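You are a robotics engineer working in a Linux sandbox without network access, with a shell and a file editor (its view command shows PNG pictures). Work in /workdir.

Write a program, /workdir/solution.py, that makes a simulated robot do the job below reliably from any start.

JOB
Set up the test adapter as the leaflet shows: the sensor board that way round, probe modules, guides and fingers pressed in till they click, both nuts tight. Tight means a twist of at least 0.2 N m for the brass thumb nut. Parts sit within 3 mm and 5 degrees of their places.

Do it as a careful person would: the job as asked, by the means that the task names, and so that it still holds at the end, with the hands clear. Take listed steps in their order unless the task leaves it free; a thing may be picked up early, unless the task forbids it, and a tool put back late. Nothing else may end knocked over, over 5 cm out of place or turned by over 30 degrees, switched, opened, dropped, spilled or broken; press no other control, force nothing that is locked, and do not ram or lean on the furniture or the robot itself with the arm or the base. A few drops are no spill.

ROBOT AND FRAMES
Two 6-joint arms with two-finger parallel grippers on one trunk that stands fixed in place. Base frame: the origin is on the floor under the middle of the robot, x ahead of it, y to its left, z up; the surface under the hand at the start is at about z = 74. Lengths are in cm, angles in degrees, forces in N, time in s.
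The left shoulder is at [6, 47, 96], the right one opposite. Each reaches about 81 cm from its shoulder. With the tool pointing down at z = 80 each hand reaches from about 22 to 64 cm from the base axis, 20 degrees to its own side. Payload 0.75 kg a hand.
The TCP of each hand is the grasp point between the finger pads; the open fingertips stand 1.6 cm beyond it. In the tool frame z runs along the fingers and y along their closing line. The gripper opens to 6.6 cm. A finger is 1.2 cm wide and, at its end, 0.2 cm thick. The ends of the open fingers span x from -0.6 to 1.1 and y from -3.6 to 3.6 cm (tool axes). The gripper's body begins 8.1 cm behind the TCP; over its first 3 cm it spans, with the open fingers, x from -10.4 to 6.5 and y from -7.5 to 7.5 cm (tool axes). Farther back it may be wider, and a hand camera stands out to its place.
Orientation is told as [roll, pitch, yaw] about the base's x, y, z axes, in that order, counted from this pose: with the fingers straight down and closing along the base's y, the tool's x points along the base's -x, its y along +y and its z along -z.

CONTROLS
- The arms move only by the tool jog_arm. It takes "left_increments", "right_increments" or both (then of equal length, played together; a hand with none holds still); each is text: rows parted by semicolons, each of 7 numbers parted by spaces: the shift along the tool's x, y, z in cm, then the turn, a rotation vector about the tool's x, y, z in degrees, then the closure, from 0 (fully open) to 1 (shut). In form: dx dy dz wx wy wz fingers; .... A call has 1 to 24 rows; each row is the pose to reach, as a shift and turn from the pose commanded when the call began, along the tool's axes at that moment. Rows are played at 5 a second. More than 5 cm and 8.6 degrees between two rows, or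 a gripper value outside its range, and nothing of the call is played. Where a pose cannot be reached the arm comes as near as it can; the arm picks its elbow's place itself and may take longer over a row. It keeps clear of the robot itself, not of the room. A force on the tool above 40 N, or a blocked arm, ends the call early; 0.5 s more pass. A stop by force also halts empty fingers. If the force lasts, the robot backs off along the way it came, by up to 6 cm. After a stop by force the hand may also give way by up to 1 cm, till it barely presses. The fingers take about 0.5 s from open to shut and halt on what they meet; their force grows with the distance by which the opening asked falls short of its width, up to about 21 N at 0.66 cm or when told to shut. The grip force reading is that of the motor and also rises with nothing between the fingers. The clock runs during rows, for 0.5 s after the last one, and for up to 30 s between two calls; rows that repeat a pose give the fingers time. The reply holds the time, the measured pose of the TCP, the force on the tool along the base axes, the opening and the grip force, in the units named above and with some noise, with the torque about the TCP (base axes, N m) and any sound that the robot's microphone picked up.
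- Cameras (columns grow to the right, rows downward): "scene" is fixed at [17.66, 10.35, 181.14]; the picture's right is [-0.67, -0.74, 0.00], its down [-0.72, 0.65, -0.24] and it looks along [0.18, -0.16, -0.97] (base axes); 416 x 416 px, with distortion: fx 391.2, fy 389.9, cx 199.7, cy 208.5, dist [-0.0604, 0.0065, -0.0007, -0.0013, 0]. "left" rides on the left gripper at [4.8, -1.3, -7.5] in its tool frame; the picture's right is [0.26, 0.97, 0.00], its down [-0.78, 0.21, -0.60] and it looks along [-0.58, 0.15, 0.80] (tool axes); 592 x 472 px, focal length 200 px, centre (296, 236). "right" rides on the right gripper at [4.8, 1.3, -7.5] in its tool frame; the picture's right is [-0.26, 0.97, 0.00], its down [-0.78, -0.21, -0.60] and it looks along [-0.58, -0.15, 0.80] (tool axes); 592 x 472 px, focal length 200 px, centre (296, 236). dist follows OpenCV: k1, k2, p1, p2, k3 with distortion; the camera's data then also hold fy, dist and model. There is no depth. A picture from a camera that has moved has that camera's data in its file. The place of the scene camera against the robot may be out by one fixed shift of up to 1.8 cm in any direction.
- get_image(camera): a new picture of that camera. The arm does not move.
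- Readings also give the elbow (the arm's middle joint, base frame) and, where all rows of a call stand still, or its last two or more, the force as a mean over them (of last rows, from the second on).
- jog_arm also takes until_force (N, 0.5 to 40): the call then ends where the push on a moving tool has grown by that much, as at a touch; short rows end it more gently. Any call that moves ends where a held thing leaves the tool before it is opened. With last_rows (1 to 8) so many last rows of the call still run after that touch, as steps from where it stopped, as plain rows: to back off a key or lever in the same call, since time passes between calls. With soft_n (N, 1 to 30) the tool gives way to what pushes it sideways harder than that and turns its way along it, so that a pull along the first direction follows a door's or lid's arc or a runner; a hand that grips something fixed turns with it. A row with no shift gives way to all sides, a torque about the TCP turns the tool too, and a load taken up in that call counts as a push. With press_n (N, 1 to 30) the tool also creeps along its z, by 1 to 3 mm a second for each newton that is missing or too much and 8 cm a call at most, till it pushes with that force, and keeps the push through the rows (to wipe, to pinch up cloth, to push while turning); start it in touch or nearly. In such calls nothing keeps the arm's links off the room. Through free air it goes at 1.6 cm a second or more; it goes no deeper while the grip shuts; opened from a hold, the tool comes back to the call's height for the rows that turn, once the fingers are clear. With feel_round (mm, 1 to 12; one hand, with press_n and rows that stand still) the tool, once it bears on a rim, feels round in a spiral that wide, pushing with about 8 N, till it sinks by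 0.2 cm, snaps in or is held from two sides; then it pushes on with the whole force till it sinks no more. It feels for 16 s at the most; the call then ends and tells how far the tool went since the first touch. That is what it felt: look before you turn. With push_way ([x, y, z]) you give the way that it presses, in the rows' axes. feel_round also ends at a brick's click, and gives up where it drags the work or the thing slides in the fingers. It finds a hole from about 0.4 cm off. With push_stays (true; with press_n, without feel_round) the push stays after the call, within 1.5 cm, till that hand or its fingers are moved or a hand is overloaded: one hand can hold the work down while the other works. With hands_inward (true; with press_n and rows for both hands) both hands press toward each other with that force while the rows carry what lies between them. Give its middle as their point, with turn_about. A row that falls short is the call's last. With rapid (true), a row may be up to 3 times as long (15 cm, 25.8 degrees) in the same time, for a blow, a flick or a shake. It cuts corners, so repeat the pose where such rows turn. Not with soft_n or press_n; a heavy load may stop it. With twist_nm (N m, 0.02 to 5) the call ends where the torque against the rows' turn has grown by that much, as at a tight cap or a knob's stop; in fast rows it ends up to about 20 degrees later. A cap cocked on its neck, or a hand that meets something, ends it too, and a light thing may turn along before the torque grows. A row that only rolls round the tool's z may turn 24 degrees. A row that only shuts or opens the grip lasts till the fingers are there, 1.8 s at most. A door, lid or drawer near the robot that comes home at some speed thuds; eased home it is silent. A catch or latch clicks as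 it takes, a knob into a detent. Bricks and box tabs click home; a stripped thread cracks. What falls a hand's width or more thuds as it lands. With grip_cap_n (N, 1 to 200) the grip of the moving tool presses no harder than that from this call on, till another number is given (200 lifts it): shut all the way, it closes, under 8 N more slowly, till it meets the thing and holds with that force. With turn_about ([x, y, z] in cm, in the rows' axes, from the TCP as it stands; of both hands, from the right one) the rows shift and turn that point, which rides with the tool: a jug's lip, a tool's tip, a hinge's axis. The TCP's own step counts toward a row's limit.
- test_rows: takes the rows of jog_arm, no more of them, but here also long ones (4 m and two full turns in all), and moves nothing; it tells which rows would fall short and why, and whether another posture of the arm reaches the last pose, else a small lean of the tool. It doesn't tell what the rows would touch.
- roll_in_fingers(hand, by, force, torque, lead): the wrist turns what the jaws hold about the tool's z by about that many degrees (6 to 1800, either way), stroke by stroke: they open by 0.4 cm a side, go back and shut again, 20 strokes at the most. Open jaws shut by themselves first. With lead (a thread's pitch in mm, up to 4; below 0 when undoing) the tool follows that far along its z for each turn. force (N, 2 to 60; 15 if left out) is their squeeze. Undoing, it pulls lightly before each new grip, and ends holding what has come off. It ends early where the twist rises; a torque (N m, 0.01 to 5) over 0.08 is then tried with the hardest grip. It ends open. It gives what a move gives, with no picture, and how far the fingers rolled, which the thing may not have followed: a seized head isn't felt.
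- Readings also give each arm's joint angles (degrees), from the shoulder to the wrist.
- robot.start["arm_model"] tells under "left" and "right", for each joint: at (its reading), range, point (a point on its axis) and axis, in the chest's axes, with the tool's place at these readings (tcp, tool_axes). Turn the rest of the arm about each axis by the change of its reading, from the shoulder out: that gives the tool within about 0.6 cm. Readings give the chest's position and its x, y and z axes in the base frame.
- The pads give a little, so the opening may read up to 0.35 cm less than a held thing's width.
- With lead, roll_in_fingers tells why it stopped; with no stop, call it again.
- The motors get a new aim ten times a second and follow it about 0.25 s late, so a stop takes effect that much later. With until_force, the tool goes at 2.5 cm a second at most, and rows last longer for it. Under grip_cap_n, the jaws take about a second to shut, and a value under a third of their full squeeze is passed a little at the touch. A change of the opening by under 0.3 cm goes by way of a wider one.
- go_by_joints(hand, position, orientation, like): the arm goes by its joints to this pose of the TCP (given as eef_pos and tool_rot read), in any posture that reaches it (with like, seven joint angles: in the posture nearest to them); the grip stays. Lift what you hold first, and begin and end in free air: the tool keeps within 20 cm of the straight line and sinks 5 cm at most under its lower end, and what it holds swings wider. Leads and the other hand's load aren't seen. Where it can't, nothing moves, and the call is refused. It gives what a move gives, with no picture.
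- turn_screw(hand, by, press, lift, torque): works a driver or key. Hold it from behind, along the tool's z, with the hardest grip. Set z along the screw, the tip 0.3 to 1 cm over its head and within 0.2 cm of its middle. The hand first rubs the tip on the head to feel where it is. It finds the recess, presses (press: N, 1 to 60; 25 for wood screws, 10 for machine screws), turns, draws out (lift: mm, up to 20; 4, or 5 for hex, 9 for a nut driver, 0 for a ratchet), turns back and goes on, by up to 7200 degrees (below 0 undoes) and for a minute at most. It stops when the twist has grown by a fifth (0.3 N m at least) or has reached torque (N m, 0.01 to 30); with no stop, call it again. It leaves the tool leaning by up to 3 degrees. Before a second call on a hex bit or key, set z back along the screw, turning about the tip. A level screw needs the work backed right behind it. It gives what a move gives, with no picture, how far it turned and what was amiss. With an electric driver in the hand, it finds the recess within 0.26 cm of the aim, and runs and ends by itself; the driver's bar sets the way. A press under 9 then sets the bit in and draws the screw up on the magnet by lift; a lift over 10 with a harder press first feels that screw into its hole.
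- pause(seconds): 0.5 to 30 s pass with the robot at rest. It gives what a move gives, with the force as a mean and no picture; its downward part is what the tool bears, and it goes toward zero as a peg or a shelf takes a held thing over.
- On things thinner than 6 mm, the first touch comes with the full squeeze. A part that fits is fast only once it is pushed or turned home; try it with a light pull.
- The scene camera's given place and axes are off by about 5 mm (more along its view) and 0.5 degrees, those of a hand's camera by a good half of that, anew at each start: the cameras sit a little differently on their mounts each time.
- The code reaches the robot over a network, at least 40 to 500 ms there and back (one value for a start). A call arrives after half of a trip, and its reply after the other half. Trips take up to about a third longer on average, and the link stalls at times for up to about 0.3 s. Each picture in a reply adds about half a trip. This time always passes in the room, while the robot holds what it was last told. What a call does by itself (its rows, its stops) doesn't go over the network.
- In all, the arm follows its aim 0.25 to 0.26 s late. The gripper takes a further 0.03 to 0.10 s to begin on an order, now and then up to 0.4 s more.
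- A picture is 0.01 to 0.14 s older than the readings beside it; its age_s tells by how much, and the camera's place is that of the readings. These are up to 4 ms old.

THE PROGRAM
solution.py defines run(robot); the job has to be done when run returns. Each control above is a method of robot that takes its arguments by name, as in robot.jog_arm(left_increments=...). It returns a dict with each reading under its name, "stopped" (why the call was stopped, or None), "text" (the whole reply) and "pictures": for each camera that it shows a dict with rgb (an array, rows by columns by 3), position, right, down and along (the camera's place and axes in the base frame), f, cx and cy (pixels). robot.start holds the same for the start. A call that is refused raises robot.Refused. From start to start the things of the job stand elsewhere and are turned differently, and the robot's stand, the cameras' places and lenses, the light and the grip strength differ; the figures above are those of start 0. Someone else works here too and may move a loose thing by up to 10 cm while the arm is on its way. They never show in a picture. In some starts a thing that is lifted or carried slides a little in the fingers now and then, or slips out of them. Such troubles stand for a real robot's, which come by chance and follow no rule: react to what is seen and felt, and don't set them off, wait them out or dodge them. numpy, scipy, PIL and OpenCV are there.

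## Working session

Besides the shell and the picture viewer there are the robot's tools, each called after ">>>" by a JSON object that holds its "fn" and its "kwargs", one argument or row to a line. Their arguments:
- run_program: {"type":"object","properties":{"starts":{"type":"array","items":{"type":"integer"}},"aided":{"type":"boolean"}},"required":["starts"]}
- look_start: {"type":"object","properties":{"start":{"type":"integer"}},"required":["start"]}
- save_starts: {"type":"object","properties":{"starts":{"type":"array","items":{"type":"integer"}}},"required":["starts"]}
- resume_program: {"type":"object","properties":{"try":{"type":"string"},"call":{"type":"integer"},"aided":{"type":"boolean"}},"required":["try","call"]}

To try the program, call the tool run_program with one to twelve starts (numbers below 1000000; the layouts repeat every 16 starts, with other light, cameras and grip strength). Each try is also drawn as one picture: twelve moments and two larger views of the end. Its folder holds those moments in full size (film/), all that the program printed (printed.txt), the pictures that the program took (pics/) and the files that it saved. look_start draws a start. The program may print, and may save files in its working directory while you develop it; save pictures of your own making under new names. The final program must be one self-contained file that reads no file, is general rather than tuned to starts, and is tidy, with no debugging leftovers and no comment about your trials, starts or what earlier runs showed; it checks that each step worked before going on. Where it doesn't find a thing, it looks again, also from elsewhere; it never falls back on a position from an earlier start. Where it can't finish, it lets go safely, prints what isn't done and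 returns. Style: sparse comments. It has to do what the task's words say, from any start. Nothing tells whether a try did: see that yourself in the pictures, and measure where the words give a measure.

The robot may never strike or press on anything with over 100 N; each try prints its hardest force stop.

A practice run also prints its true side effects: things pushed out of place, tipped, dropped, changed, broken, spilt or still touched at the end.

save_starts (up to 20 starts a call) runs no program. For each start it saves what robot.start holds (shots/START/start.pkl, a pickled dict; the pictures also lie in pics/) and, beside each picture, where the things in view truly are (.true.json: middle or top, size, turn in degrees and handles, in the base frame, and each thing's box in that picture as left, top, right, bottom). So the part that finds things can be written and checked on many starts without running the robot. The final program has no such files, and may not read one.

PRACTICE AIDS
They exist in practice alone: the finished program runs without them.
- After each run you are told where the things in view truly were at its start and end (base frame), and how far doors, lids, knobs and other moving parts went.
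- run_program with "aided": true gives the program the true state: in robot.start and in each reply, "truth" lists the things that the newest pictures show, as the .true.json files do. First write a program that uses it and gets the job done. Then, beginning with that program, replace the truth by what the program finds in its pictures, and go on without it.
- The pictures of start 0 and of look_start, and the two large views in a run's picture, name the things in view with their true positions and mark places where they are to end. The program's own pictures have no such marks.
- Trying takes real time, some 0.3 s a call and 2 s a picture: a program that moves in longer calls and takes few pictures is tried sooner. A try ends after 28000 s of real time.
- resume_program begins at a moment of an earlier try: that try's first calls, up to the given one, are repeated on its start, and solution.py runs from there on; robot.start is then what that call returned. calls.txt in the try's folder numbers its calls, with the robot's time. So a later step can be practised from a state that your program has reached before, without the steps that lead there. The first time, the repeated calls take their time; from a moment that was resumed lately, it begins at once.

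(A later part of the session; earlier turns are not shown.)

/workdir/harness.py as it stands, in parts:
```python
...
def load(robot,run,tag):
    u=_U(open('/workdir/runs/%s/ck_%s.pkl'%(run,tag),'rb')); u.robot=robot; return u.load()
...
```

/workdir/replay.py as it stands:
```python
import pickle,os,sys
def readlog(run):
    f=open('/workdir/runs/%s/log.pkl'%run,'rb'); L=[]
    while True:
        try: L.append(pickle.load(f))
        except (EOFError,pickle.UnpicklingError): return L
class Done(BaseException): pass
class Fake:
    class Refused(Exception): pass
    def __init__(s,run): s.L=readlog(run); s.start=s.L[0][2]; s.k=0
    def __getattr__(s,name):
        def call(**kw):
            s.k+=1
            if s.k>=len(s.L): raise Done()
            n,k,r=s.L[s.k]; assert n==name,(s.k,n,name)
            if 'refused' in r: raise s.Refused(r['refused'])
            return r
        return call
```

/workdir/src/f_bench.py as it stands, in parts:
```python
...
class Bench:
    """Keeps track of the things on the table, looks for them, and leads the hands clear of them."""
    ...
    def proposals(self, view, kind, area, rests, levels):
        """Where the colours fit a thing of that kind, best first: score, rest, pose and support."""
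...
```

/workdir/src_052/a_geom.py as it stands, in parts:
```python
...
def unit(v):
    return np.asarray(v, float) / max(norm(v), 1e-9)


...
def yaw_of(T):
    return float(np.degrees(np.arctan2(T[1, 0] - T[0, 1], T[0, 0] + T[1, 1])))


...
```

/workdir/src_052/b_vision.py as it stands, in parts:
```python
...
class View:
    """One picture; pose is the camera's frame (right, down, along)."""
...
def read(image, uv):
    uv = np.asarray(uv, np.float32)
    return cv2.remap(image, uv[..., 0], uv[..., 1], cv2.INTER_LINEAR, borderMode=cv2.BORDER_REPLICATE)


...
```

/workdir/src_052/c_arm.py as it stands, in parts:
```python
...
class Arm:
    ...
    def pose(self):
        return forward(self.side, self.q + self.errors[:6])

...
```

```bash
cd /workdir && cat harness.py dev.py; ls runs/054_start60 runs/054_start60/s | head -40; head -60 runs/054_start60/out.txt | cut -c1-220
```

```text
import glob,pickle,time,builtins,sys,traceback,os
for _f in sorted(glob.glob('/workdir/src/*.py')): exec(compile(open(_f).read(),_f,'exec'))
np.set_printoptions(precision=2,suppress=True,linewidth=190)
class Spy:
    def __init__(s,robot):
        s.robot=robot; s.truth=None; s.start=robot.start; s.Refused=robot.Refused; s.n=0; s.f=open('log.pkl','wb'); s.t=robot.start.get('t',0)
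        pickle.dump(('start',{},dict(robot.start)),s.f)
    def __getattr__(s,name):
        fn=getattr(s.robot,name)
        def call(**kw):
            try: r=fn(**kw)
            except s.Refused as e:
                pickle.dump((name,kw,{'refused':str(e)}),s.f); say('REFUSED',name,str(e)[:200]); raise
            s.n+=1; s.t=r.get('t',s.t); s.truth=r.get('truth') or s.truth; pickle.dump((name,kw,dict(r)),s.f); s.f.flush()
            extra=[l for l in r['text'].split('\n') if l and 'joints allow' not in l and 'stops so far' not in l and not l.startswith(('t:','left_','right_','chest','truth','{')) and name!='get_image']
            if extra or r['stopped']: say('   <<',s.n,name,r['stopped'],' | '.join(extra)[:260])
            return r
        return call
_out=None
def say(*a):
    global _out
    if _out is None: _out=open('out.txt','w')
    print(*a,file=_out); _out.flush()
_k=[0]
def snap(tag,view,items=(),others=()):
    loc=sys._getframe(1).f_locals
    if tag in('sight','held','examine','nut'):
        th=loc['hold'].thing if tag=='held' else loc.get('main') or loc.get('thing') or loc['nut']
        with open('obs.log','ab') as f: pickle.dump((loc['self'].robot.n,tag,th.kind.name,view.pose.copy(),items[0][1].copy(),np.packbits(view.free),loc['self'].active.pose),f)
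    im=cv2.resize(view.rgb[:,:,::-1],None,fx=2,fy=2,interpolation=cv2.INTER_CUBIC)
    for k,(shape,T) in enumerate(items):
        if not (shape.lines or shape.rings): continue
        p,t,w=visible_edges(view,shape,T,others,pitch=4)
        for u in (view.project(apply(T,p))+0.5)*2-0.5:
            cv2.circle(im,(int(round(u[0]*16)),int(round(u[1]*16))),12,[(255,0,255),(0,255,255),(0,0,255),(255,255,0)][k%4],-1,cv2.LINE_AA,4)
    os.makedirs('s',exist_ok=True); cv2.imwrite('s/%03d_%s.jpg'%(_k[0],tag),im); _k[0]+=1
    return '#%d'%(_k[0]-1)
def grasp(tip,heading,tilt,spin=0):
    R=leaning(heading,tilt,spin); return frame(np.array(tip,float)-R@TIP,R)
class _P(pickle.Pickler):
    def persistent_id(s,o): return 'robot' if isinstance(o,Spy) else None
class _U(pickle.Unpickler):
    def persistent_load(s,p): return s.robot
    def find_class(s,m,n): return globals()[n] if n in globals() and isinstance(globals()[n],type) and not m.startswith('numpy') else super().find_class(m,n)
import types
_mod=types.ModuleType('devsol'); sys.modules['devsol']=_mod
def save(robot,tag,state):
    for k,v in list(globals().items()):
        if isinstance(v,type) and v.__module__ in ('builtins',globals().get('__name__'),'devsol') and k==v.__name__ and k not in dir(builtins): v.__module__='devsol'; setattr(_mod,k,v)
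    with open('ck_%s.pkl'%tag,'wb') as f: _P(f).dump(state)
    say('CHECKPOINT',tag,'call',robot.n,'t',robot.t)
def load(robot,run,tag):
    u=_U(open('/workdir/runs/%s/ck_%s.pkl'%(run,tag),'rb')); u.robot=robot; return u.load()
def dbg(*a):
    a=[x for x in a if x is not None and x is not False]
    if a: say(*a)
def drive(robot,upto=99,resume=None,skip=(),go_on=False):
    """dev run: survey + seats, with a checkpoint after each"""
    robot=Spy(robot); t0=time.time()
    try:
        if resume:
            job,seats=load(robot,*resume); fresh=sum(leaflet_steps(),[])
            for s,f in zip(seats,fresh): s.__dict__.update({k:v for k,v in f.__dict__.items() if k not in('thing','filled')})
            job.__dict__.setdefault('misses',[]); job.__dict__.setdefault('unheard',0)
            for a in job.arms: a.take(robot.start if 'left_width' in robot.start else robot.pause(seconds=.5))
        else:
            job,seats=Job(robot),sum(leaflet_steps(),[]); job.survey(); save(robot,'survey',(job,seats))
        for k,seat in enumerate(seats[:upto]):
            if k in skip or seat.thing and seat.thing.done: continue
            try: job.install(seat)
            except Halt as e:
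                if not (go_on and seat.way=='click' and seat.kind is not GUIDE): raise
                say('STOPPED',e); job.withdraw()
            job.secure(seats); save(robot,'s%d'%k,(job,seats)); say('cpu %.0f wall %.0f'%(time.process_time(),time.time()-t0))
    except Halt as e: say('STOPPED',e); print('STOPPED',e)
    job.withdraw(); say('END calls',robot.n)
def _pid(s,o):
    if isinstance(o,Spy): return 'robot'
    if isinstance(o,Kind): return 'K'+o.name
    if isinstance(o,Rest):
        for k in _kinds().values():
            if o in k.rests: return 'R%d%s'%(k.rests.index(o),k.name)
def _kinds(): return {k.name:k for k in globals().values() if isinstance(k,Kind)}
_P.persistent_id=_pid
_U.persistent_load=lambda s,p: s.robot if p=='robot' else _kinds()[p[1:]] if p[0]=='K' else _kinds()[p[2:]].rests[int(p[1])]
View.__getstate__=lambda s:{k:v for k,v in s.__dict__.items() if k not in('field','tones','shades','light')}
_NAMES={'guide':'board guide','short sleeve':'short black','tall sleeve':'tall silver','nut':'thumb nut','white finger':'white pressure','orange finger':'orange pressure','carrier':'board carrier','bar':'bridge bar'}
def truth(robot,kind):
    T=[t for t in getattr(robot,'truth',None) or [] if _NAMES.get(kind.name,kind.name) in t['name']]
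    return 'TRUE '+' '.join('%s y%.0f t%s'%(t['centre'],t.get('yaw',0),t.get('tilt')) for t in T) if T else None
def dropping(p,seed,kinds=None):
    """dev: lets parts fall out of the fingers somewhere on their first carry"""
    rng=np.random.default_rng(seed); go=Bench.go; seen=set()
    def patched(self,arm,T):
        h=self.hold
        if h and h.arm is arm and id(h.thing) not in seen:
            seen.add(id(h.thing))
            if rng.random()<(.8 if h.thing.kind in TOPS else .12 if "module" in h.thing.kind.name else p) and (kinds is None or h.thing.kind in kinds):
                def follow(path,width=None):
                    del arm.follow
                    k=int(rng.random()*len(path)); arm.follow(path[:k+1]); say('DROP',h.thing.kind.name,'at',h.place[:3,3])
                    arm.fingers(arm.width+.8,4); arm.fingers(0,4); raise Halt('dropped on purpose')
                arm.follow=follow
        return go(self,arm,T)
    Bench.go=patched
exec(open('/workdir/harness.py').read())
import replay
say=print
def snap(*a,**k): pass
def draw(view,items,s=2,box=None,gam=1,others=()):
    im=view.rgb[:,:,::-1]
    if gam!=1: im=(255*(im/255.)**gam).astype(np.uint8)
    x0,y0,w,h=box or (0,0,im.shape[1],im.shape[0])
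    im=cv2.resize(im[y0:y0+h,x0:x0+w],None,fx=s,fy=s,interpolation=cv2.INTER_CUBIC)
    for k,(shape,T) in enumerate(items):
        p,t,w=visible_edges(view,shape,T,others,pitch=3)
        for u in (view.project(apply(T,p))+0.5-[x0,y0])*s-0.5:
            cv2.circle(im,(int(round(u[0]*16)),int(round(u[1]*16))),10,[(0,0,255),(255,0,255),(0,255,255),(255,255,0)][k%4],-1,cv2.LINE_AA,4)
    return im
runs/054_start60:
calls.txt
film
film.png
log.pkl
out.txt
pics
printed.txt
s
solution.py

runs/054_start60/s:
000_scene.jpg
001_spot.jpg
002_spot.jpg
003_spot.jpg
004_spot.jpg
005_spot.jpg
006_spot.jpg
007_spot.jpg
008_spot.jpg
009_spot.jpg
010_spot.jpg
011_spot.jpg
012_spot.jpg
013_spot.jpg
014_spot.jpg
015_spot.jpg
016_spot.jpg
017_spot.jpg
018_spot.jpg
019_spot.jpg
020_spot.jpg
021_spot.jpg
022_spot.jpg
023_spot.jpg
024_spot.jpg
025_spot.jpg
026_spot.jpg
027_spot.jpg
go left [ 24.  56. 100.] floor 81.0 least 1.00 wanted 0.90 22
go left [ 24.  56. 100.] floor 0.0 least 1.00 wanted 0.90 3
go right [ 24. -56. 100.] floor 81.0 least 1.00 wanted 0.90 13
go right [ 24. -56. 100.] floor 0.0 least 1.00 wanted 0.90 3
found base [59.8  -5.28 76.2 ] -0.6
go left [53.3   4.72 92.2 ] floor 81.0 least 1.00 wanted 0.90 24
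calib left True 1 [-0.08 -0.07 -0.05  0.49 -0.22  1.56 -0.09 -0.14 -0.09  0.03 -0.04 -0.08] [58.48 -4.43 76.2  -0.75]
go left [53.98 -0.43 90.2 ] floor 81.0 least 1.00 wanted 0.90 10
calib left True 2 [-0.06 -0.14 -0.07  0.53  0.06  1.98 -0.09 -0.13 -0.09  0.05 -0.03 -0.07] [58.4  -4.35 76.2  -0.35]
go left [56.9   7.65 88.2 ] floor 81.0 least 1.00 wanted 0.90 24
calib left True 3 [-0.04 -0.16 -0.06  0.45  0.22  2.19 -0.09 -0.13 -0.09  0.03 -0.07 -0.09] [58.4  -4.29 76.2  -0.13]
go left [ 24.  56. 100.] floor 81.0 least 1.00 wanted 0.90 24
go right [ 51.9  -14.29  92.2 ] floor 81.0 least 1.00 wanted 0.90 21
calib right True 1 [ 0.17 -0.09 -0.06 -0.56  0.51 -0.81 -0.03  0.05 -0.06 -0.07 -0.03 -0.33] [58.35 -4.36 76.2  -0.18]
go right [53.85 -8.36 90.2 ] floor 81.0 least 1.00 wanted 0.90 13
calib right True 2 [ 0.01 -0.06 -0.08 -0.23  0.44 -1.18 -0.03  0.05 -0.06 -0.08 -0.07 -0.35] [58.38 -4.32 76.2  -0.11]
go right [ 56.88 -16.32  88.2 ] floor 81.0 least 1.00 wanted 0.90 27
calib right True 3 [ 0.05 -0.1  -0.03 -0.32  0.45 -1.13 -0.02  0.05 -0.05 -0.07 -0.07 -0.35] [58.38 -4.33 76.2  -0.04]
leaflet 0.96 0.83
found leaflet [69.44  8.35 74.01] -3.2
scene tray ['0.88', '0.88', '0.87', '0.82', '0.82']
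found tray [50.2 34.5 74. ] 27.9
fill [('red', np.int64(1), '0.00'), ('blu', np.int64(0), '0.00'), ('yel', np.int64(7), '0.06'), ('gui', np.int64(2), '1.00'), ('red', np.int64(3), '0.00'), ('blu', np.int64(4), '0.00'), ('yel', np.int64(5), '0.00'), ('gu
scene finger stand ['0.86', '0.81', '0.77', '0.76']
found finger stand [ 64.12 -19.92  74.  ] -17.4
fill [('whi', np.int64(1), '0.89'), ('whi', np.int64(0), '0.88'), ('ora', np.int64(2), '0.36')]
scene carrier []
scene sensor board ['0.60']
scene bar []
scene nut ['0.94', '0.94', '0.81', '0.79', '0.75']
found nut [ 75.4  -37.78  74.  ] 0.0
scene nut ['0.94', '0.81', '0.79', '0.75']
found nut [ 60.7  -42.21  74.  ] 0.0
#0 [array([46.3, 27.9]), array([50.5 ,  0.75]), array([50.25, -6.86]), array([56.01, 12.2 ]), array([53.7,  9.1])]
go right [ 24. -56. 100.] floor 81.0 least 1.00 wanted 0.90 21
go left [44.14 30.38 88.  ] floor 81.0 least 1.00 wanted 0.90 15
  cand carrier 0 [38.6 23.5 75.2] yaw 22 score 0.84 share 0.91 n 179
  cand carrier 0 [33.5  13.42 75.2 ] yaw 108 score 0.58 share 0.13 n 12
  cand carrier 0 [48.92 18.52 75.2 ] yaw 112 score 0.56 share 0.29 n 48
  spot 1.76 (0, array([38.36, 23.35, 75.79])) #1 TRUE [38.4, 23.4, 75.8] y-65 t0
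  cand sensor board 0 [46.52 27.1  75.2 ] yaw 28 score 0.84 share 0.81 n 89
  spot 1.66 (0, array([46.71, 26.33, 75.55])) #2 TRUE [46.4, 27.2, 76.0] y-65 t0
  spot 0.00 #3 TRUE [53.6, 30.5, 75.7] y-65 t0
  cand short sleeve 0 [41.14 29.65 74.  ] yaw 0 score 0.88 share 0.38 n 9
  cand short sleeve 0 [43.55 20.99 74.  ] yaw 0 score 0.88 share 0.43 n 10
  cand short sleeve 0 [39.84 29.11 74.  ] yaw 0 score 0.87 share 0.32 n 8
  spot 1.31 (0, array([43.49, 20.91, 74.9 ])) #4 TRUE [50.5, -7.0, 74.9] y-94 t0 [50.5, 0.3, 74.9] y-66 t0
  cand tall sleeve 0 [46.6  27.25 74.  ] yaw 0 score 0.91 share 0.26 n 7
  cand tall sleeve 0 [36.85 22.09 74.  ] yaw 0 score 0.90 share 0.34 n 10
  cand tall sleeve 0 [40.35 24.4  74.  ] yaw 0 score 0.89 share 0.24 n 6
  cand tall sleeve 0 [37.41 20.83 74.  ] yaw 0 score 0.88 share 0.23 n 6
  cand tall sleeve 0 [36.01 23.91 74.  ] yaw 0 score 0.87 share 0.27 n 5
  spot 0.00 #5 TRUE [41.5, 5.5, 75.5] y-73 t0 [39.4, -1.7, 75.5] y-80 t0
  cand carrier 0 [38.6 23.5 75.2] yaw 22 score 0.84 share 0.91 n 179
  cand carrier 0 [33.5  13.42 75.2 ] yaw 108 score 0.58 share 0.13 n 12
  cand carrier 0 [48.92 18.52 75.2 ] yaw 112 score 0.56 share 0.29 n 48
  spot 1.76 (0, array([38.36, 23.35, 75.79])) #6 TRUE [38.4, 23.4, 75.8] y-65 t0
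found carrier [38.36 23.34 75.22] 25.2
  cand sensor board 0 [46.52 27.1  75.2 ] yaw 28 score 0.84 share 0.81 n 89
  spot 1.66 (0, array([46.71, 26.33, 75.55])) #7 TRUE [46.4, 27.2, 76.0] y-65 t0
```

View /workdir/runs/054_start60/s/000_scene.jpg

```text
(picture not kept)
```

```bash
cd /workdir && cat > t60.py <<'E'
import glob,json,re,numpy as np
np.set_printoptions(precision=2,suppress=True,linewidth=190)
seen={}
for f in glob.glob('runs/*/pics/000_scene.json')+glob.glob('shots/*/pics/*scene.json'):
    m=re.search(r'(?:start|shots/)(\d+)',f)
    try: d=json.load(open(f))
    except: continue
    seen[int(m.group(1))]=d
for k in sorted(seen):
    d=seen[k]; print(k,np.array(d['position']),np.array(d['along']),d.get('f',d.get('fx')))
E
python3 t60.py; ls shots | head -50; ls runs/054_start60/pics | head
```

```text
0 [ 17.66  10.35 181.14] [ 0.18 -0.16 -0.97] 391.2
1 [  9.79 -57.   166.  ] [ 0.34  0.49 -0.8 ] 394.6
2 [ 19.4  -46.85 169.97] [ 0.22  0.43 -0.88] 396.9
3 [ 25.04   9.87 184.39] [ 0.15 -0.17 -0.97] 387.4
4 [  6.56  -2.25 184.12] [ 0.35 -0.02 -0.94] 436.5
5 [ 27.02  16.59 182.46] [ 0.13 -0.22 -0.97] 393.7
6 [ 28.32 -20.94 186.5 ] [ 0.15  0.14 -0.98] 413.0
7 [ 10.09 -11.53 182.04] [ 0.32  0.02 -0.95] 378.4
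8 [ 11.41  22.94 184.93] [ 0.23 -0.28 -0.93] 403.5
9 [ 23.73   1.17 185.15] [ 0.25 -0.15 -0.96] 372.0
10 [ 23.81  12.48 181.28] [ 0.21 -0.16 -0.96] 360.0
11 [  3.77  26.17 219.36] [ 0.22 -0.22 -0.95] 531.9
12 [ 23.21   1.05 188.36] [ 0.2  -0.08 -0.98] 387.2
13 [ 24.49  16.5  182.98] [ 0.17 -0.22 -0.96] 384.3
14 [  0.85   5.75 212.81] [ 0.31 -0.1  -0.95] 497.5
15 [  2.65   2.98 215.21] [ 0.31 -0.06 -0.95] 538.3
16 [ 25.46  -2.24 184.  ] [ 0.17 -0.03 -0.99] 406.9
17 [ 22.47  23.41 185.81] [ 0.15 -0.26 -0.95] 402.7
19 [ 11.32  -2.45 180.47] [ 0.39 -0.05 -0.92] 351.1
20 [ 23.34 -26.69 186.64] [ 0.19  0.1  -0.98] 407.9
21 [ 22.99   9.8  183.24] [ 0.17 -0.18 -0.97] 390.7
22 [ 25.97   2.22 187.11] [ 0.23 -0.08 -0.97] 376.0
23 [ 15.74 -17.   183.47] [ 0.23  0.1  -0.97] 416.0
25 [ 23.13 -16.05 184.98] [ 0.16  0.02 -0.99] 403.0
29 [ 25.96   7.98 184.62] [ 0.19 -0.16 -0.97] 362.4
31 [ 27.47  72.7  145.22] [ 0.17 -0.71 -0.68] 399.6
32 [ 26.42  18.66 181.73] [ 0.12 -0.22 -0.97] 394.1
33 [  8.48   0.07 184.9 ] [ 0.32 -0.06 -0.95] 372.2
35 [ 17.9   15.52 181.47] [ 0.23 -0.23 -0.95] 375.7
36 [ 11.77   7.94 184.96] [ 0.35 -0.18 -0.92] 382.0
37 [ 23.99  22.53 180.11] [ 0.15 -0.27 -0.95] 394.5
38 [ 17.91 -22.68 183.26] [ 0.26  0.14 -0.96] 471.6
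40 [ 17.61  20.   187.5 ] [ 0.15 -0.24 -0.96] 418.0
41 [ 24.61  13.93 183.22] [ 0.14 -0.24 -0.96] 402.7
44 [ 21.77  11.19 187.17] [ 0.16 -0.15 -0.98] 369.4
45 [ 28.25  26.76 180.97] [ 0.1  -0.28 -0.96] 405.3
47 [ 13.72  15.   217.25] [ 0.19 -0.15 -0.97] 538.3
48 [ 18.91   0.44 182.37] [ 0.2  -0.08 -0.98] 407.6
49 [ 20.68  11.46 187.78] [ 0.18 -0.18 -0.97] 390.9
50 [ 23.62  34.86 179.  ] [ 0.12 -0.36 -0.93] 409.3
51 [ 30.45  -1.13 186.14] [ 0.13 -0.06 -0.99] 350.0
52 [ 10.33  -0.62 221.81] [ 0.24 -0.02 -0.97] 538.3
53 [ 23.35  16.36 181.85] [ 0.15 -0.22 -0.96] 389.0
54 [ 19.01 -29.05 182.1 ] [ 0.27  0.18 -0.95] 455.6
55 [  5.48  16.99 216.69] [ 0.33 -0.18 -0.93] 452.0
56 [ 14.02  12.09 187.95] [ 0.24 -0.2  -0.95] 379.7
57 [ 22.52  -3.73 185.2 ] [ 0.23 -0.04 -0.97] 420.6
58 [ 24.18   6.15 182.35] [ 0.22 -0.12 -0.97] 369.1
59 [ 17.22  14.43 188.52] [ 0.17 -0.21 -0.96] 413.9
60 [ 16.91  78.22 140.57] [ 0.28 -0.77 -0.58] 432.9
61 [ 28.03  12.67 184.36] [ 0.1  -0.15 -0.98] 375.9
62 [ 26.46  26.23 179.09] [ 0.14 -0.33 -0.93] 418.4
63 [ 21.44  18.39 181.83] [ 0.16 -0.21 -0.96] 405.9
66 [ 27.94  13.28 184.94] [ 0.08 -0.18 -0.98] 398.5
71 [ -2.88   8.65 214.57] [ 0.38 -0.1  -0.92] 472.6
74 [ 19.31  19.67 178.29] [ 0.24 -0.22 -0.95] 359.5
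75 [ 15.    13.66 188.03] [ 0.2  -0.2  -0.96] 429.6
0
1
10
11
12
13
14
15
2
3
4
5
6
7
8
9
000_left.json
000_left.png
000_right.json
000_right.png
000_scene.json
000_scene.png
009_scene.json
009_scene.png
013_left.json
013_left.png
```

>>> {"fn": "save_starts", "kwargs": {
  "starts": [200,201,202,203,204,205,206,207,208,209,210,211,212,213,214,215,216,217,218,219]
}}

```text
shots/200: start.pkl, pics/000_scene.true.json, pics/000_right.true.json, pics/000_left.true.json
shots/201: start.pkl, pics/000_scene.true.json, pics/000_right.true.json, pics/000_left.true.json
shots/202: start.pkl, pics/000_scene.true.json, pics/000_right.true.json, pics/000_left.true.json
shots/203: start.pkl, pics/000_scene.true.json, pics/000_right.true.json, pics/000_left.true.json
shots/204: start.pkl, pics/000_scene.true.json, pics/000_right.true.json, pics/000_left.true.json
shots/205: start.pkl, pics/000_scene.true.json, pics/000_right.true.json, pics/000_left.true.json
shots/206: start.pkl, pics/000_scene.true.json, pics/000_right.true.json, pics/000_left.true.json
shots/207: start.pkl, pics/000_scene.true.json, pics/000_right.true.json, pics/000_left.true.json
shots/208: start.pkl, pics/000_scene.true.json, pics/000_right.true.json, pics/000_left.true.json
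shots/209: start.pkl, pics/000_scene.true.json, pics/000_right.true.json, pics/000_left.true.json
shots/210: start.pkl, pics/000_scene.true.json, pics/000_right.true.json, pics/000_left.true.json
shots/211: start.pkl, pics/000_scene.true.json, pics/000_right.true.json, pics/000_left.true.json
shots/212: start.pkl, pics/000_scene.true.json, pics/000_right.true.json, pics/000_left.true.json
shots/213: start.pkl, pics/000_scene.true.json, pics/000_right.true.json, pics/000_left.true.json
shots/214: start.pkl, pics/000_scene.true.json, pics/000_right.true.json, pics/000_left.true.json
shots/215: start.pkl, pics/000_scene.true.json, pics/000_right.true.json, pics/000_left.true.json
shots/216: start.pkl, pics/000_scene.true.json, pics/000_right.true.json, pics/000_left.true.json
shots/217: start.pkl, pics/000_scene.true.json, pics/000_right.true.json, pics/000_left.true.json
shots/218: start.pkl, pics/000_scene.true.json, pics/000_right.true.json, pics/000_left.true.json
shots/219: start.pkl, pics/000_scene.true.json, pics/000_right.true.json, pics/000_left.true.json
```

```bash
cd /workdir && cat replay.py; python3 - <<'E'
import cv2,glob,numpy as np
ims=[]
for r in ('054_start60',)+tuple(sorted(x.split('/')[1] for x in glob.glob('runs/*_start31'))[-1:])+tuple(sorted(x.split('/')[1] for x in glob.glob('runs/*_start1'))[-1:]):
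    fs=sorted(glob.glob('runs/%s/pics/*_scene.png'%r)); print(r,fs)
    if len(fs)>=2: ims.append(np.vstack([cv2.imread(f) for f in fs[:2]]))
cv2.imwrite('v/a.png',np.hstack(ims))
E
```

```text
import pickle,os,sys
def readlog(run):
    f=open('/workdir/runs/%s/log.pkl'%run,'rb'); L=[]
    while True:
        try: L.append(pickle.load(f))
        except (EOFError,pickle.UnpicklingError): return L
class Done(BaseException): pass
class Fake:
    class Refused(Exception): pass
    def __init__(s,run): s.L=readlog(run); s.start=s.L[0][2]; s.k=0
    def __getattr__(s,name):
        def call(**kw):
            s.k+=1
            if s.k>=len(s.L): raise Done()
            n,k,r=s.L[s.k]; assert n==name,(s.k,n,name)
            if 'refused' in r: raise s.Refused(r['refused'])
            return r
        return call
054_start60 ['runs/054_start60/pics/000_scene.png', 'runs/054_start60/pics/009_scene.png']
050_start31 ['runs/050_start31/pics/000_scene.png', 'runs/050_start31/pics/009_scene.png']
039_start1 ['runs/039_start1/pics/000_scene.png', 'runs/039_start1/pics/009_scene.png']
```

View /workdir/v/a.png

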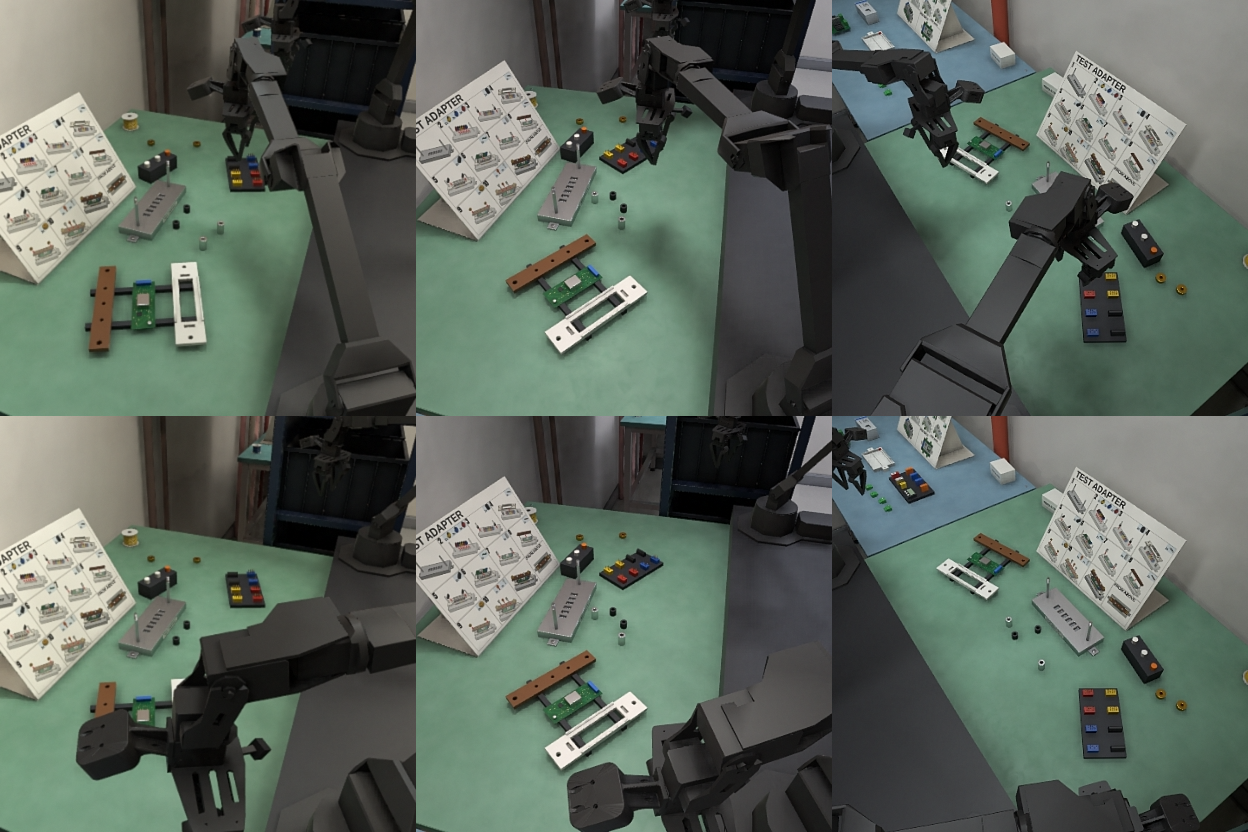

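>>> {"fn": "save_starts", "kwargs": {
  "starts": [220,221,222,223,224,225,226,227,228,229,230,231,232,233,234,235,236,237,238,239]
}}

```text
shots/220: start.pkl, pics/000_scene.true.json, pics/000_right.true.json, pics/000_left.true.json
shots/221: start.pkl, pics/000_scene.true.json, pics/000_right.true.json, pics/000_left.true.json
shots/222: start.pkl, pics/000_scene.true.json, pics/000_right.true.json, pics/000_left.true.json
shots/223: start.pkl, pics/000_scene.true.json, pics/000_right.true.json, pics/000_left.true.json
shots/224: start.pkl, pics/000_scene.true.json, pics/000_right.true.json, pics/000_left.true.json
shots/225: start.pkl, pics/000_scene.true.json, pics/000_right.true.json, pics/000_left.true.json
shots/226: start.pkl, pics/000_scene.true.json, pics/000_right.true.json, pics/000_left.true.json
shots/227: start.pkl, pics/000_scene.true.json, pics/000_right.true.json, pics/000_left.true.json
shots/228: start.pkl, pics/000_scene.true.json, pics/000_right.true.json, pics/000_left.true.json
shots/229: start.pkl, pics/000_scene.true.json, pics/000_right.true.json, pics/000_left.true.json
shots/230: start.pkl, pics/000_scene.true.json, pics/000_right.true.json, pics/000_left.true.json
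shots/231: start.pkl, pics/000_scene.true.json, pics/000_right.true.json, pics/000_left.true.json
shots/232: start.pkl, pics/000_scene.true.json, pics/000_right.true.json, pics/000_left.true.json
shots/233: start.pkl, pics/000_scene.true.json, pics/000_right.true.json, pics/000_left.true.json
shots/234: start.pkl, pics/000_scene.true.json, pics/000_right.true.json, pics/000_left.true.json
shots/235: start.pkl, pics/000_scene.true.json, pics/000_right.true.json, pics/000_left.true.json
shots/236: start.pkl, pics/000_scene.true.json, pics/000_right.true.json, pics/000_left.true.json
shots/237: start.pkl, pics/000_scene.true.json, pics/000_right.true.json, pics/000_left.true.json
shots/238: start.pkl, pics/000_scene.true.json, pics/000_right.true.json, pics/000_left.true.json
shots/239: start.pkl, pics/000_scene.true.json, pics/000_right.true.json, pics/000_left.true.json
```

>>> {"fn": "save_starts", "kwargs": {
  "starts": [240,241,242,243,244,245,246,247,248,249,250,251,252,253,254,255,256,257,258,259]
}}

```text
shots/240: start.pkl, pics/000_scene.true.json, pics/000_right.true.json, pics/000_left.true.json
shots/241: start.pkl, pics/000_scene.true.json, pics/000_right.true.json, pics/000_left.true.json
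shots/242: start.pkl, pics/000_scene.true.json, pics/000_right.true.json, pics/000_left.true.json
shots/243: start.pkl, pics/000_scene.true.json, pics/000_right.true.json, pics/000_left.true.json
shots/244: start.pkl, pics/000_scene.true.json, pics/000_right.true.json, pics/000_left.true.json
shots/245: start.pkl, pics/000_scene.true.json, pics/000_right.true.json, pics/000_left.true.json
shots/246: start.pkl, pics/000_scene.true.json, pics/000_right.true.json, pics/000_left.true.json
shots/247: start.pkl, pics/000_scene.true.json, pics/000_right.true.json, pics/000_left.true.json
shots/248: start.pkl, pics/000_scene.true.json, pics/000_right.true.json, pics/000_left.true.json
shots/249: start.pkl, pics/000_scene.true.json, pics/000_right.true.json, pics/000_left.true.json
shots/250: start.pkl, pics/000_scene.true.json, pics/000_right.true.json, pics/000_left.true.json
shots/251: start.pkl, pics/000_scene.true.json, pics/000_right.true.json, pics/000_left.true.json
shots/252: start.pkl, pics/000_scene.true.json, pics/000_right.true.json, pics/000_left.true.json
shots/253: start.pkl, pics/000_scene.true.json, pics/000_right.true.json, pics/000_left.true.json
shots/254: start.pkl, pics/000_scene.true.json, pics/000_right.true.json, pics/000_left.true.json
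shots/255: start.pkl, pics/000_scene.true.json, pics/000_right.true.json, pics/000_left.true.json
shots/256: start.pkl, pics/000_scene.true.json, pics/000_right.true.json, pics/000_left.true.json
shots/257: start.pkl, pics/000_scene.true.json, pics/000_right.true.json, pics/000_left.true.json
shots/258: start.pkl, pics/000_scene.true.json, pics/000_right.true.json, pics/000_left.true.json
shots/259: start.pkl, pics/000_scene.true.json, pics/000_right.true.json, pics/000_left.true.json
```

```bash
cd /workdir && python3 t60.py | awk '$1>=200' | awk '{print}' | python3 -c "
import sys,re
for l in sys.stdin:
    v=[float(x) for x in re.findall(r'-?\d+\.?\d*',l)]
    if v[3]<176 or abs(v[2])>35: print(l.rstrip())
"; python3 - <<'E'
import pickle,numpy as np,glob
np.set_printoptions(precision=1,suppress=True)
for k in list(range(0,16))+[200,201,202,203]:
    s=pickle.load(open('/workdir/shots/%d/start.pkl'%k,'rb'))
    print(k,s['left_eef_pos'],s['right_eef_pos'],s['left_elbow'],s['pictures']['scene']['rgb'].shape)
E
```

```text
202 [ 25.32  72.79 138.78] [ 0.25 -0.75 -0.61] 393.7
203 [ -2.93 -55.84 164.16] [ 0.44  0.5  -0.75] 350.5
213 [ 32.69  68.04 147.7 ] [ 0.13 -0.71 -0.7 ] 427.1
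218 [ 19.24 100.36 159.88] [ 0.23 -0.77 -0.6 ] 538.3
219 [  5.11  84.73 122.61] [ 0.35 -0.85 -0.4 ] 472.2
225 [ -7.31 -67.63 196.38] [ 0.38  0.45 -0.81] 510.9
233 [ 15.5   64.77 146.8 ] [ 0.26 -0.71 -0.65] 408.8
235 [ -9.52  62.37 199.47] [ 0.32 -0.46 -0.83] 538.3
245 [ 32.51  71.24 142.86] [ 0.13 -0.76 -0.64] 411.0
247 [ 13.26 -56.12 165.62] [ 0.35  0.49 -0.8 ] 458.6
254 [ 23.18  74.88 137.22] [ 0.22 -0.8  -0.56] 459.2
259 [ 13.32  71.83 142.43] [ 0.31 -0.71 -0.63] 414.4
0 [34.45, 7.43, 99.6] [33.65, -24.86, 110.0] [17.13, 31.73, 119.84] (416, 416, 3)
1 [28.49, 4.54, 106.37] [35.16, -32.69, 104.59] [15.03, 29.9, 120.02] (416, 416, 3)
2 [28.77, 1.34, 103.79] [33.8, -24.64, 106.55] [15.76, 26.86, 117.2] (416, 416, 3)
3 [35.16, 1.25, 99.48] [33.69, -24.81, 109.17] [19.57, 25.88, 113.3] (416, 416, 3)
4 [35.18, 2.01, 101.57] [35.91, -32.76, 106.5] [19.51, 25.87, 113.91] (416, 416, 3)
5 [35.18, 1.31, 99.49] [40.26, -38.07, 105.79] [19.49, 25.88, 113.49] (416, 416, 3)
6 [35.13, 1.83, 99.47] [29.48, -19.55, 110.51] [19.52, 26.55, 114.05] (416, 416, 3)
7 [28.76, 1.4, 104.11] [42.81, -41.63, 108.59] [15.79, 27.22, 117.25] (416, 416, 3)
8 [34.83, 5.05, 99.58] [33.15, -25.45, 104.16] [17.8, 29.54, 118.07] (416, 416, 3)
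9 [28.34, 5.35, 106.38] [43.69, -31.55, 103.72] [14.88, 30.89, 120.75] (416, 416, 3)
10 [35.09, 2.48, 99.49] [33.0, -25.68, 112.08] [18.93, 26.91, 115.05] (416, 416, 3)
11 [34.84, 4.61, 102.31] [41.67, -34.6, 102.21] [18.1, 28.6, 117.39] (416, 416, 3)
12 [35.2, 0.44, 99.5] [35.65, -34.12, 110.75] [20.09, 24.9, 111.46] (416, 416, 3)
13 [35.2, 1.33, 99.48] [41.48, -39.57, 108.16] [19.75, 25.97, 113.34] (416, 416, 3)
14 [35.01, 3.72, 102.74] [35.48, -37.74, 103.95] [19.03, 27.87, 115.94] (416, 416, 3)
15 [34.74, 5.64, 102.64] [39.45, -37.47, 111.25] [17.91, 29.72, 118.41] (416, 416, 3)
200 [28.67, 2.79, 104.02] [41.25, -38.81, 102.58] [15.22, 28.93, 118.78] (416, 416, 3)
201 [34.84, 5.06, 102.92] [43.59, -39.67, 105.93] [18.15, 28.98, 117.33] (416, 416, 3)
202 [28.82, 0.81, 105.88] [40.89, -39.72, 104.07] [16.29, 25.88, 115.41] (416, 416, 3)
203 [35.07, 2.56, 99.51] [29.34, -19.8, 111.69] [19.16, 27.01, 115.31] (416, 416, 3)
```

```bash
cd /workdir && python3 - <<'E'
import cv2,numpy as np
ims=[]
for k in (202,203,213,218,219,225,233,235,245,247,254,259):
    im=cv2.imread('shots/%d/pics/000_scene.png'%k); cv2.putText(im,str(k),(5,20),0,.6,(0,0,255),2); ims.append(im)
cv2.imwrite('v/a.png',np.vstack([np.hstack(ims[i:i+4]) for i in (0,4,8)]))
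E
```

```text
(no output)
```

View /workdir/v/a.png

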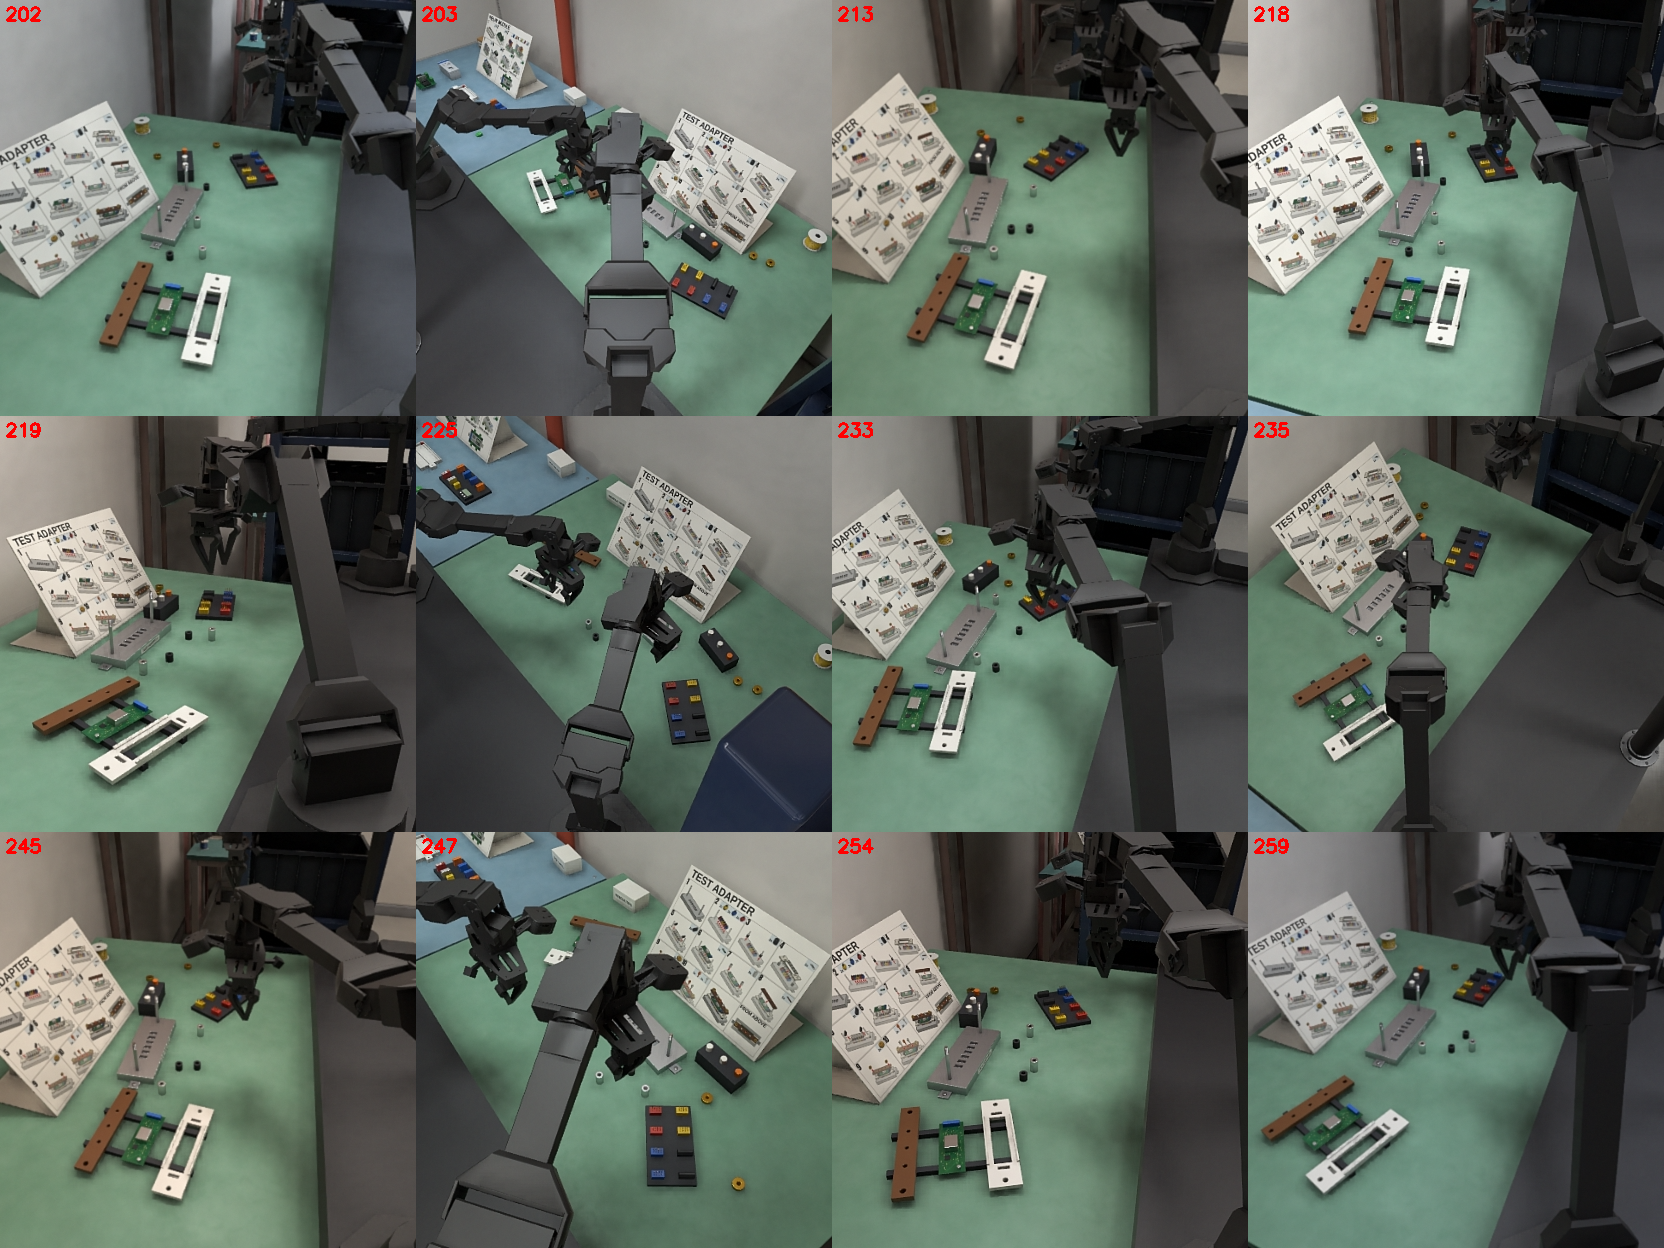

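```bash
cd /workdir && cat > t61.py <<'E'
exec(open('dev.py').read())
import json,multiprocessing as mp
def one(k):
    s=pickle.load(open('shots/%d/start.pkl'%k,'rb'))
    class R: start=s
    b=Bench(R); v=View(s['pictures']['scene'])
    T=json.load(open('shots/%d/pics/000_scene.true.json'%k)); T=T if isinstance(T,list) else T.get('things',T)
    def true(n): return [np.array(t.get('centre') or t.get('top') or t.get('middle')) for t in T if n in t['name']]
    out='%d el %.0f '%(k,np.degrees(np.arcsin(-unit(np.array([58,-4,76])-v.pose[:3,3])[2])))
    f=b.proposals(v,BASE,WORK_AREA,BASE.rests,[(TABLE,WORK_AREA,None)])
    tb=true('base')
    if f and tb: out+='base %.2f err %s yaw %.1f '%(f[0][0],(f[0][2][:3,3]-tb[0])[:2],yaw_of(f[0][2]))
    else: out+='nobase %d %d'%(len(f),len(tb))
    return out
if __name__=='__main__':
    print([ (t['name']) for t in json.load(open('shots/202/pics/000_scene.true.json'))] if isinstance(json.load(open('shots/202/pics/000_scene.true.json')),list) else json.load(open('shots/202/pics/000_scene.true.json')).keys())
    for k in (202,203,213,218,219,225,233,235,245,247,254,259,200,201,204,205,206,207): print(one(k))
E
python3 t61.py; grep -h "found base" -A12 runs/053_*/out.txt runs/050_start31/out.txt | grep -E "found base|calib left True 3" | cut -c1-200 | sed -E 's/calib left True 3 \[[^]]*\]//' | paste - - ; nproc
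```

```text
dict_keys(['time_s', 'things'])
202 el 37 nobase 5 0
203 el 48 nobase 5 0
213 el 43 nobase 5 0
218 el 37 nobase 5 0
219 el 24 nobase 5 0
225 el 53 nobase 5 0
233 el 41 nobase 5 0
235 el 53 nobase 5 0
245 el 40 nobase 5 0
247 el 53 nobase 5 0
254 el 35 nobase 5 0
259 el 37 nobase 5 0
200 el 65 nobase 5 0
201 el 71 nobase 5 0
204 el 69 nobase 5 0
205 el 67 nobase 5 0
206 el 66 nobase 5 0
207 el 67 nobase 5 0
found base [58.9  -6.12 76.2 ] 0.9	 [58.18 -4.59 76.2  -0.39]
found base [55.78 -4.2  76.2 ] -3.0	 [58.1  -4.76 76.2  -0.77]
found base [60.1  -2.82 76.2 ] 0.0	 [58.6  -3.5  76.2   0.36]
found base [59.98 -4.74 76.2 ] 0.0	 [57.89 -3.87 76.2  -0.06]
found base [59.32 -2.76 76.2 ] 0.0	 [57.67 -5.5  76.2  -0.95]
found base [58.78 -4.38 76.2 ] 0.0	 [58.09 -3.97 76.2  -0.48]
found base [57.22 -5.4  76.2 ] -3.0	 [57.92 -4.76 76.2  -1.02]
found base [58.3  -4.92 76.2 ] -2.4	 [57.75 -4.62 76.2  -0.74]
found base [58.84 -5.58 76.2 ] -1.5	 [57.8  -4.65 76.2  -0.74]
2
```

```bash
cd /workdir && python3 -c "
import json
for t in json.load(open('shots/202/pics/000_scene.true.json'))['things']: print(t)
" | cut -c1-200
```

```text
{'name': 'white board carrier', 'centre': [39.8, 25.3, 75.8], 'size': [21.6, 5.6, 1.3], 'yaw': -84.0, 'tilt': 0, 'foot_top_z': [75.2, 76.4], 'box': [180, 273, 231, 367]}
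{'name': 'green sensor board', 'centre': [48.6, 26.2, 76.0], 'size': [12.4, 4.6, 1.6], 'yaw': -84.0, 'tilt': 0, 'foot_top_z': [75.2, 76.8], 'box': [145, 282, 184, 336]}
{'name': 'brown bridge bar', 'centre': [56.4, 27.0, 75.7], 'size': [21.6, 3.6, 1.0], 'yaw': -84.0, 'tilt': 0, 'foot_top_z': [75.2, 76.2], 'box': [98, 261, 154, 348]}
{'name': 'short black sleeve', 'centre': [53.6, 11.4, 74.9], 'size': [1.8, 1.8, 1.8], 'yaw': -74.0, 'tilt': 0, 'foot_top_z': [74.0, 75.8], 'box': [166, 250, 173, 262]}
{'name': 'tall silver sleeve', 'centre': [46.6, 8.5, 75.5], 'size': [1.8, 1.8, 3.0], 'yaw': -115.0, 'tilt': 0, 'foot_top_z': [74.0, 77.0], 'box': [199, 245, 206, 260]}
{'name': 'short black sleeve', 'centre': [54.2, -18.9, 74.9], 'size': [1.8, 1.8, 1.8], 'yaw': -79.0, 'tilt': 0, 'foot_top_z': [74.0, 75.8], 'box': [203, 182, 209, 191]}
{'name': 'tall silver sleeve', 'centre': [51.4, -1.8, 75.5], 'size': [1.8, 1.8, 3.0], 'yaw': -90.0, 'tilt': 0, 'foot_top_z': [74.0, 77.0], 'box': [194, 215, 201, 229]}
{'name': 'red probe module', 'centre': [37.3, -28.1, 76.1], 'size': [1.5, 2.6, 3.2], 'yaw': -59.0, 'tilt': 0, 'foot_top_z': [74.5, 77.7], 'box': [265, 172, 275, 181]}
{'name': 'blue probe module', 'centre': [42.1, -36.4, 76.1], 'size': [1.5, 2.6, 3.2], 'yaw': -59.0, 'tilt': 0, 'foot_top_z': [74.5, 77.7], 'box': [255, 156, 264, 165]}
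{'name': 'yellow probe module', 'centre': [42.3, -25.2, 76.1], 'size': [1.5, 2.6, 3.2], 'yaw': -59.0, 'tilt': 0, 'foot_top_z': [74.5, 77.7], 'box': [246, 174, 257, 184]}
{'name': 'yellow probe module', 'centre': [44.7, -29.3, 76.1], 'size': [1.5, 2.6, 3.2], 'yaw': -59.0, 'tilt': 0, 'foot_top_z': [74.5, 77.7], 'box': [242, 166, 251, 175]}
{'name': 'red probe module', 'centre': [39.7, -32.3, 76.1], 'size': [1.5, 2.6, 3.2], 'yaw': -59.0, 'tilt': 0, 'foot_top_z': [74.5, 77.7], 'box': [259, 164, 270, 173]}
{'name': 'blue probe module', 'centre': [44.6, -40.5, 76.1], 'size': [1.5, 2.6, 3.2], 'yaw': -59.0, 'tilt': 0, 'foot_top_z': [74.5, 77.7], 'box': [250, 149, 259, 158]}
{'name': 'black board guide', 'centre': [47.1, -33.4, 75.7], 'size': [1.2, 3.2, 2.2], 'yaw': -59.0, 'tilt': 0, 'foot_top_z': [74.6, 76.8], 'box': [236, 161, 247, 168]}
{'name': 'brass thumb nut', 'centre': [75.1, -31.2, 74.7], 'size': [2.6, 2.6, 1.4], 'yaw': -112.0, 'tilt': 0, 'foot_top_z': [74.0, 75.4], 'box': [153, 154, 161, 160]}
{'name': 'black board guide', 'centre': [49.6, -37.6, 75.7], 'size': [1.2, 3.2, 2.2], 'yaw': -59.0, 'tilt': 0, 'foot_top_z': [74.6, 76.8], 'box': [232, 154, 243, 160]}
```

```bash
cd /workdir && sed -i "s/tb=true('base')/tb=[np.array([58.1,-4.5,76.2])]/; /print(\[ (t/d; s/for k in (202.*print(one(k))/for k in (202,203,213,218,219,225,233,235,245,247,254,259,200,201,204,205,206,207,208,209,210,211,212,214): print(one(k))/" t61.py && python3 t61.py
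```

```text
202 el 37 base 0.94 err [-0.7   1.86] yaw -0.6 
203 el 48 base 0.83 err [-24.64 -13.92] yaw 49.8 
213 el 43 base 0.94 err [0.5  1.02] yaw -3.0 
218 el 37 base 0.99 err [ 2.9  -1.44] yaw 3.6 
219 el 24 base 0.90 err [-0.7   1.08] yaw 0.0 
225 el 53 base 0.88 err [-24.52 -12.  ] yaw 126.0 
233 el 41 base 0.94 err [ 2.18 -0.42] yaw 176.7 
235 el 53 base 0.84 err [19.7   8.16] yaw 93.3 
245 el 40 base 0.94 err [ 0.5 -1.2] yaw -2.1 
247 el 53 base 0.79 err [-6.88 29.82] yaw 136.2 
254 el 35 base 0.93 err [1.7  0.96] yaw -0.9 
259 el 37 base 0.97 err [0.8 1.5] yaw 0.0 
200 el 65 base 0.98 err [0.32 0.78] yaw -1.8 
201 el 71 base 0.94 err [ 0.32 -0.42] yaw -0.9 
204 el 69 base 0.90 err [-0.28  0.6 ] yaw 0.0 
205 el 67 base 0.89 err [0.68 1.08] yaw 3.6 
206 el 66 base 0.86 err [-0.7 -0.9] yaw 1.2 
207 el 67 base 0.95 err [0.38 0.3 ] yaw -2.7 
208 el 72 base 0.95 err [ 0.26 -1.92] yaw 0.0 
209 el 68 base 0.94 err [-0.88 -0.18] yaw -0.9 
210 el 68 base 0.87 err [-0.82 -0.24] yaw 2.4 
211 el 76 base 0.93 err [-0.7 -0.9] yaw 3.6 
212 el 69 base 0.88 err [ 2.42 -1.86] yaw -1.5 
214 el 69 base 0.98 err [0.5  1.14] yaw 0.0 
```

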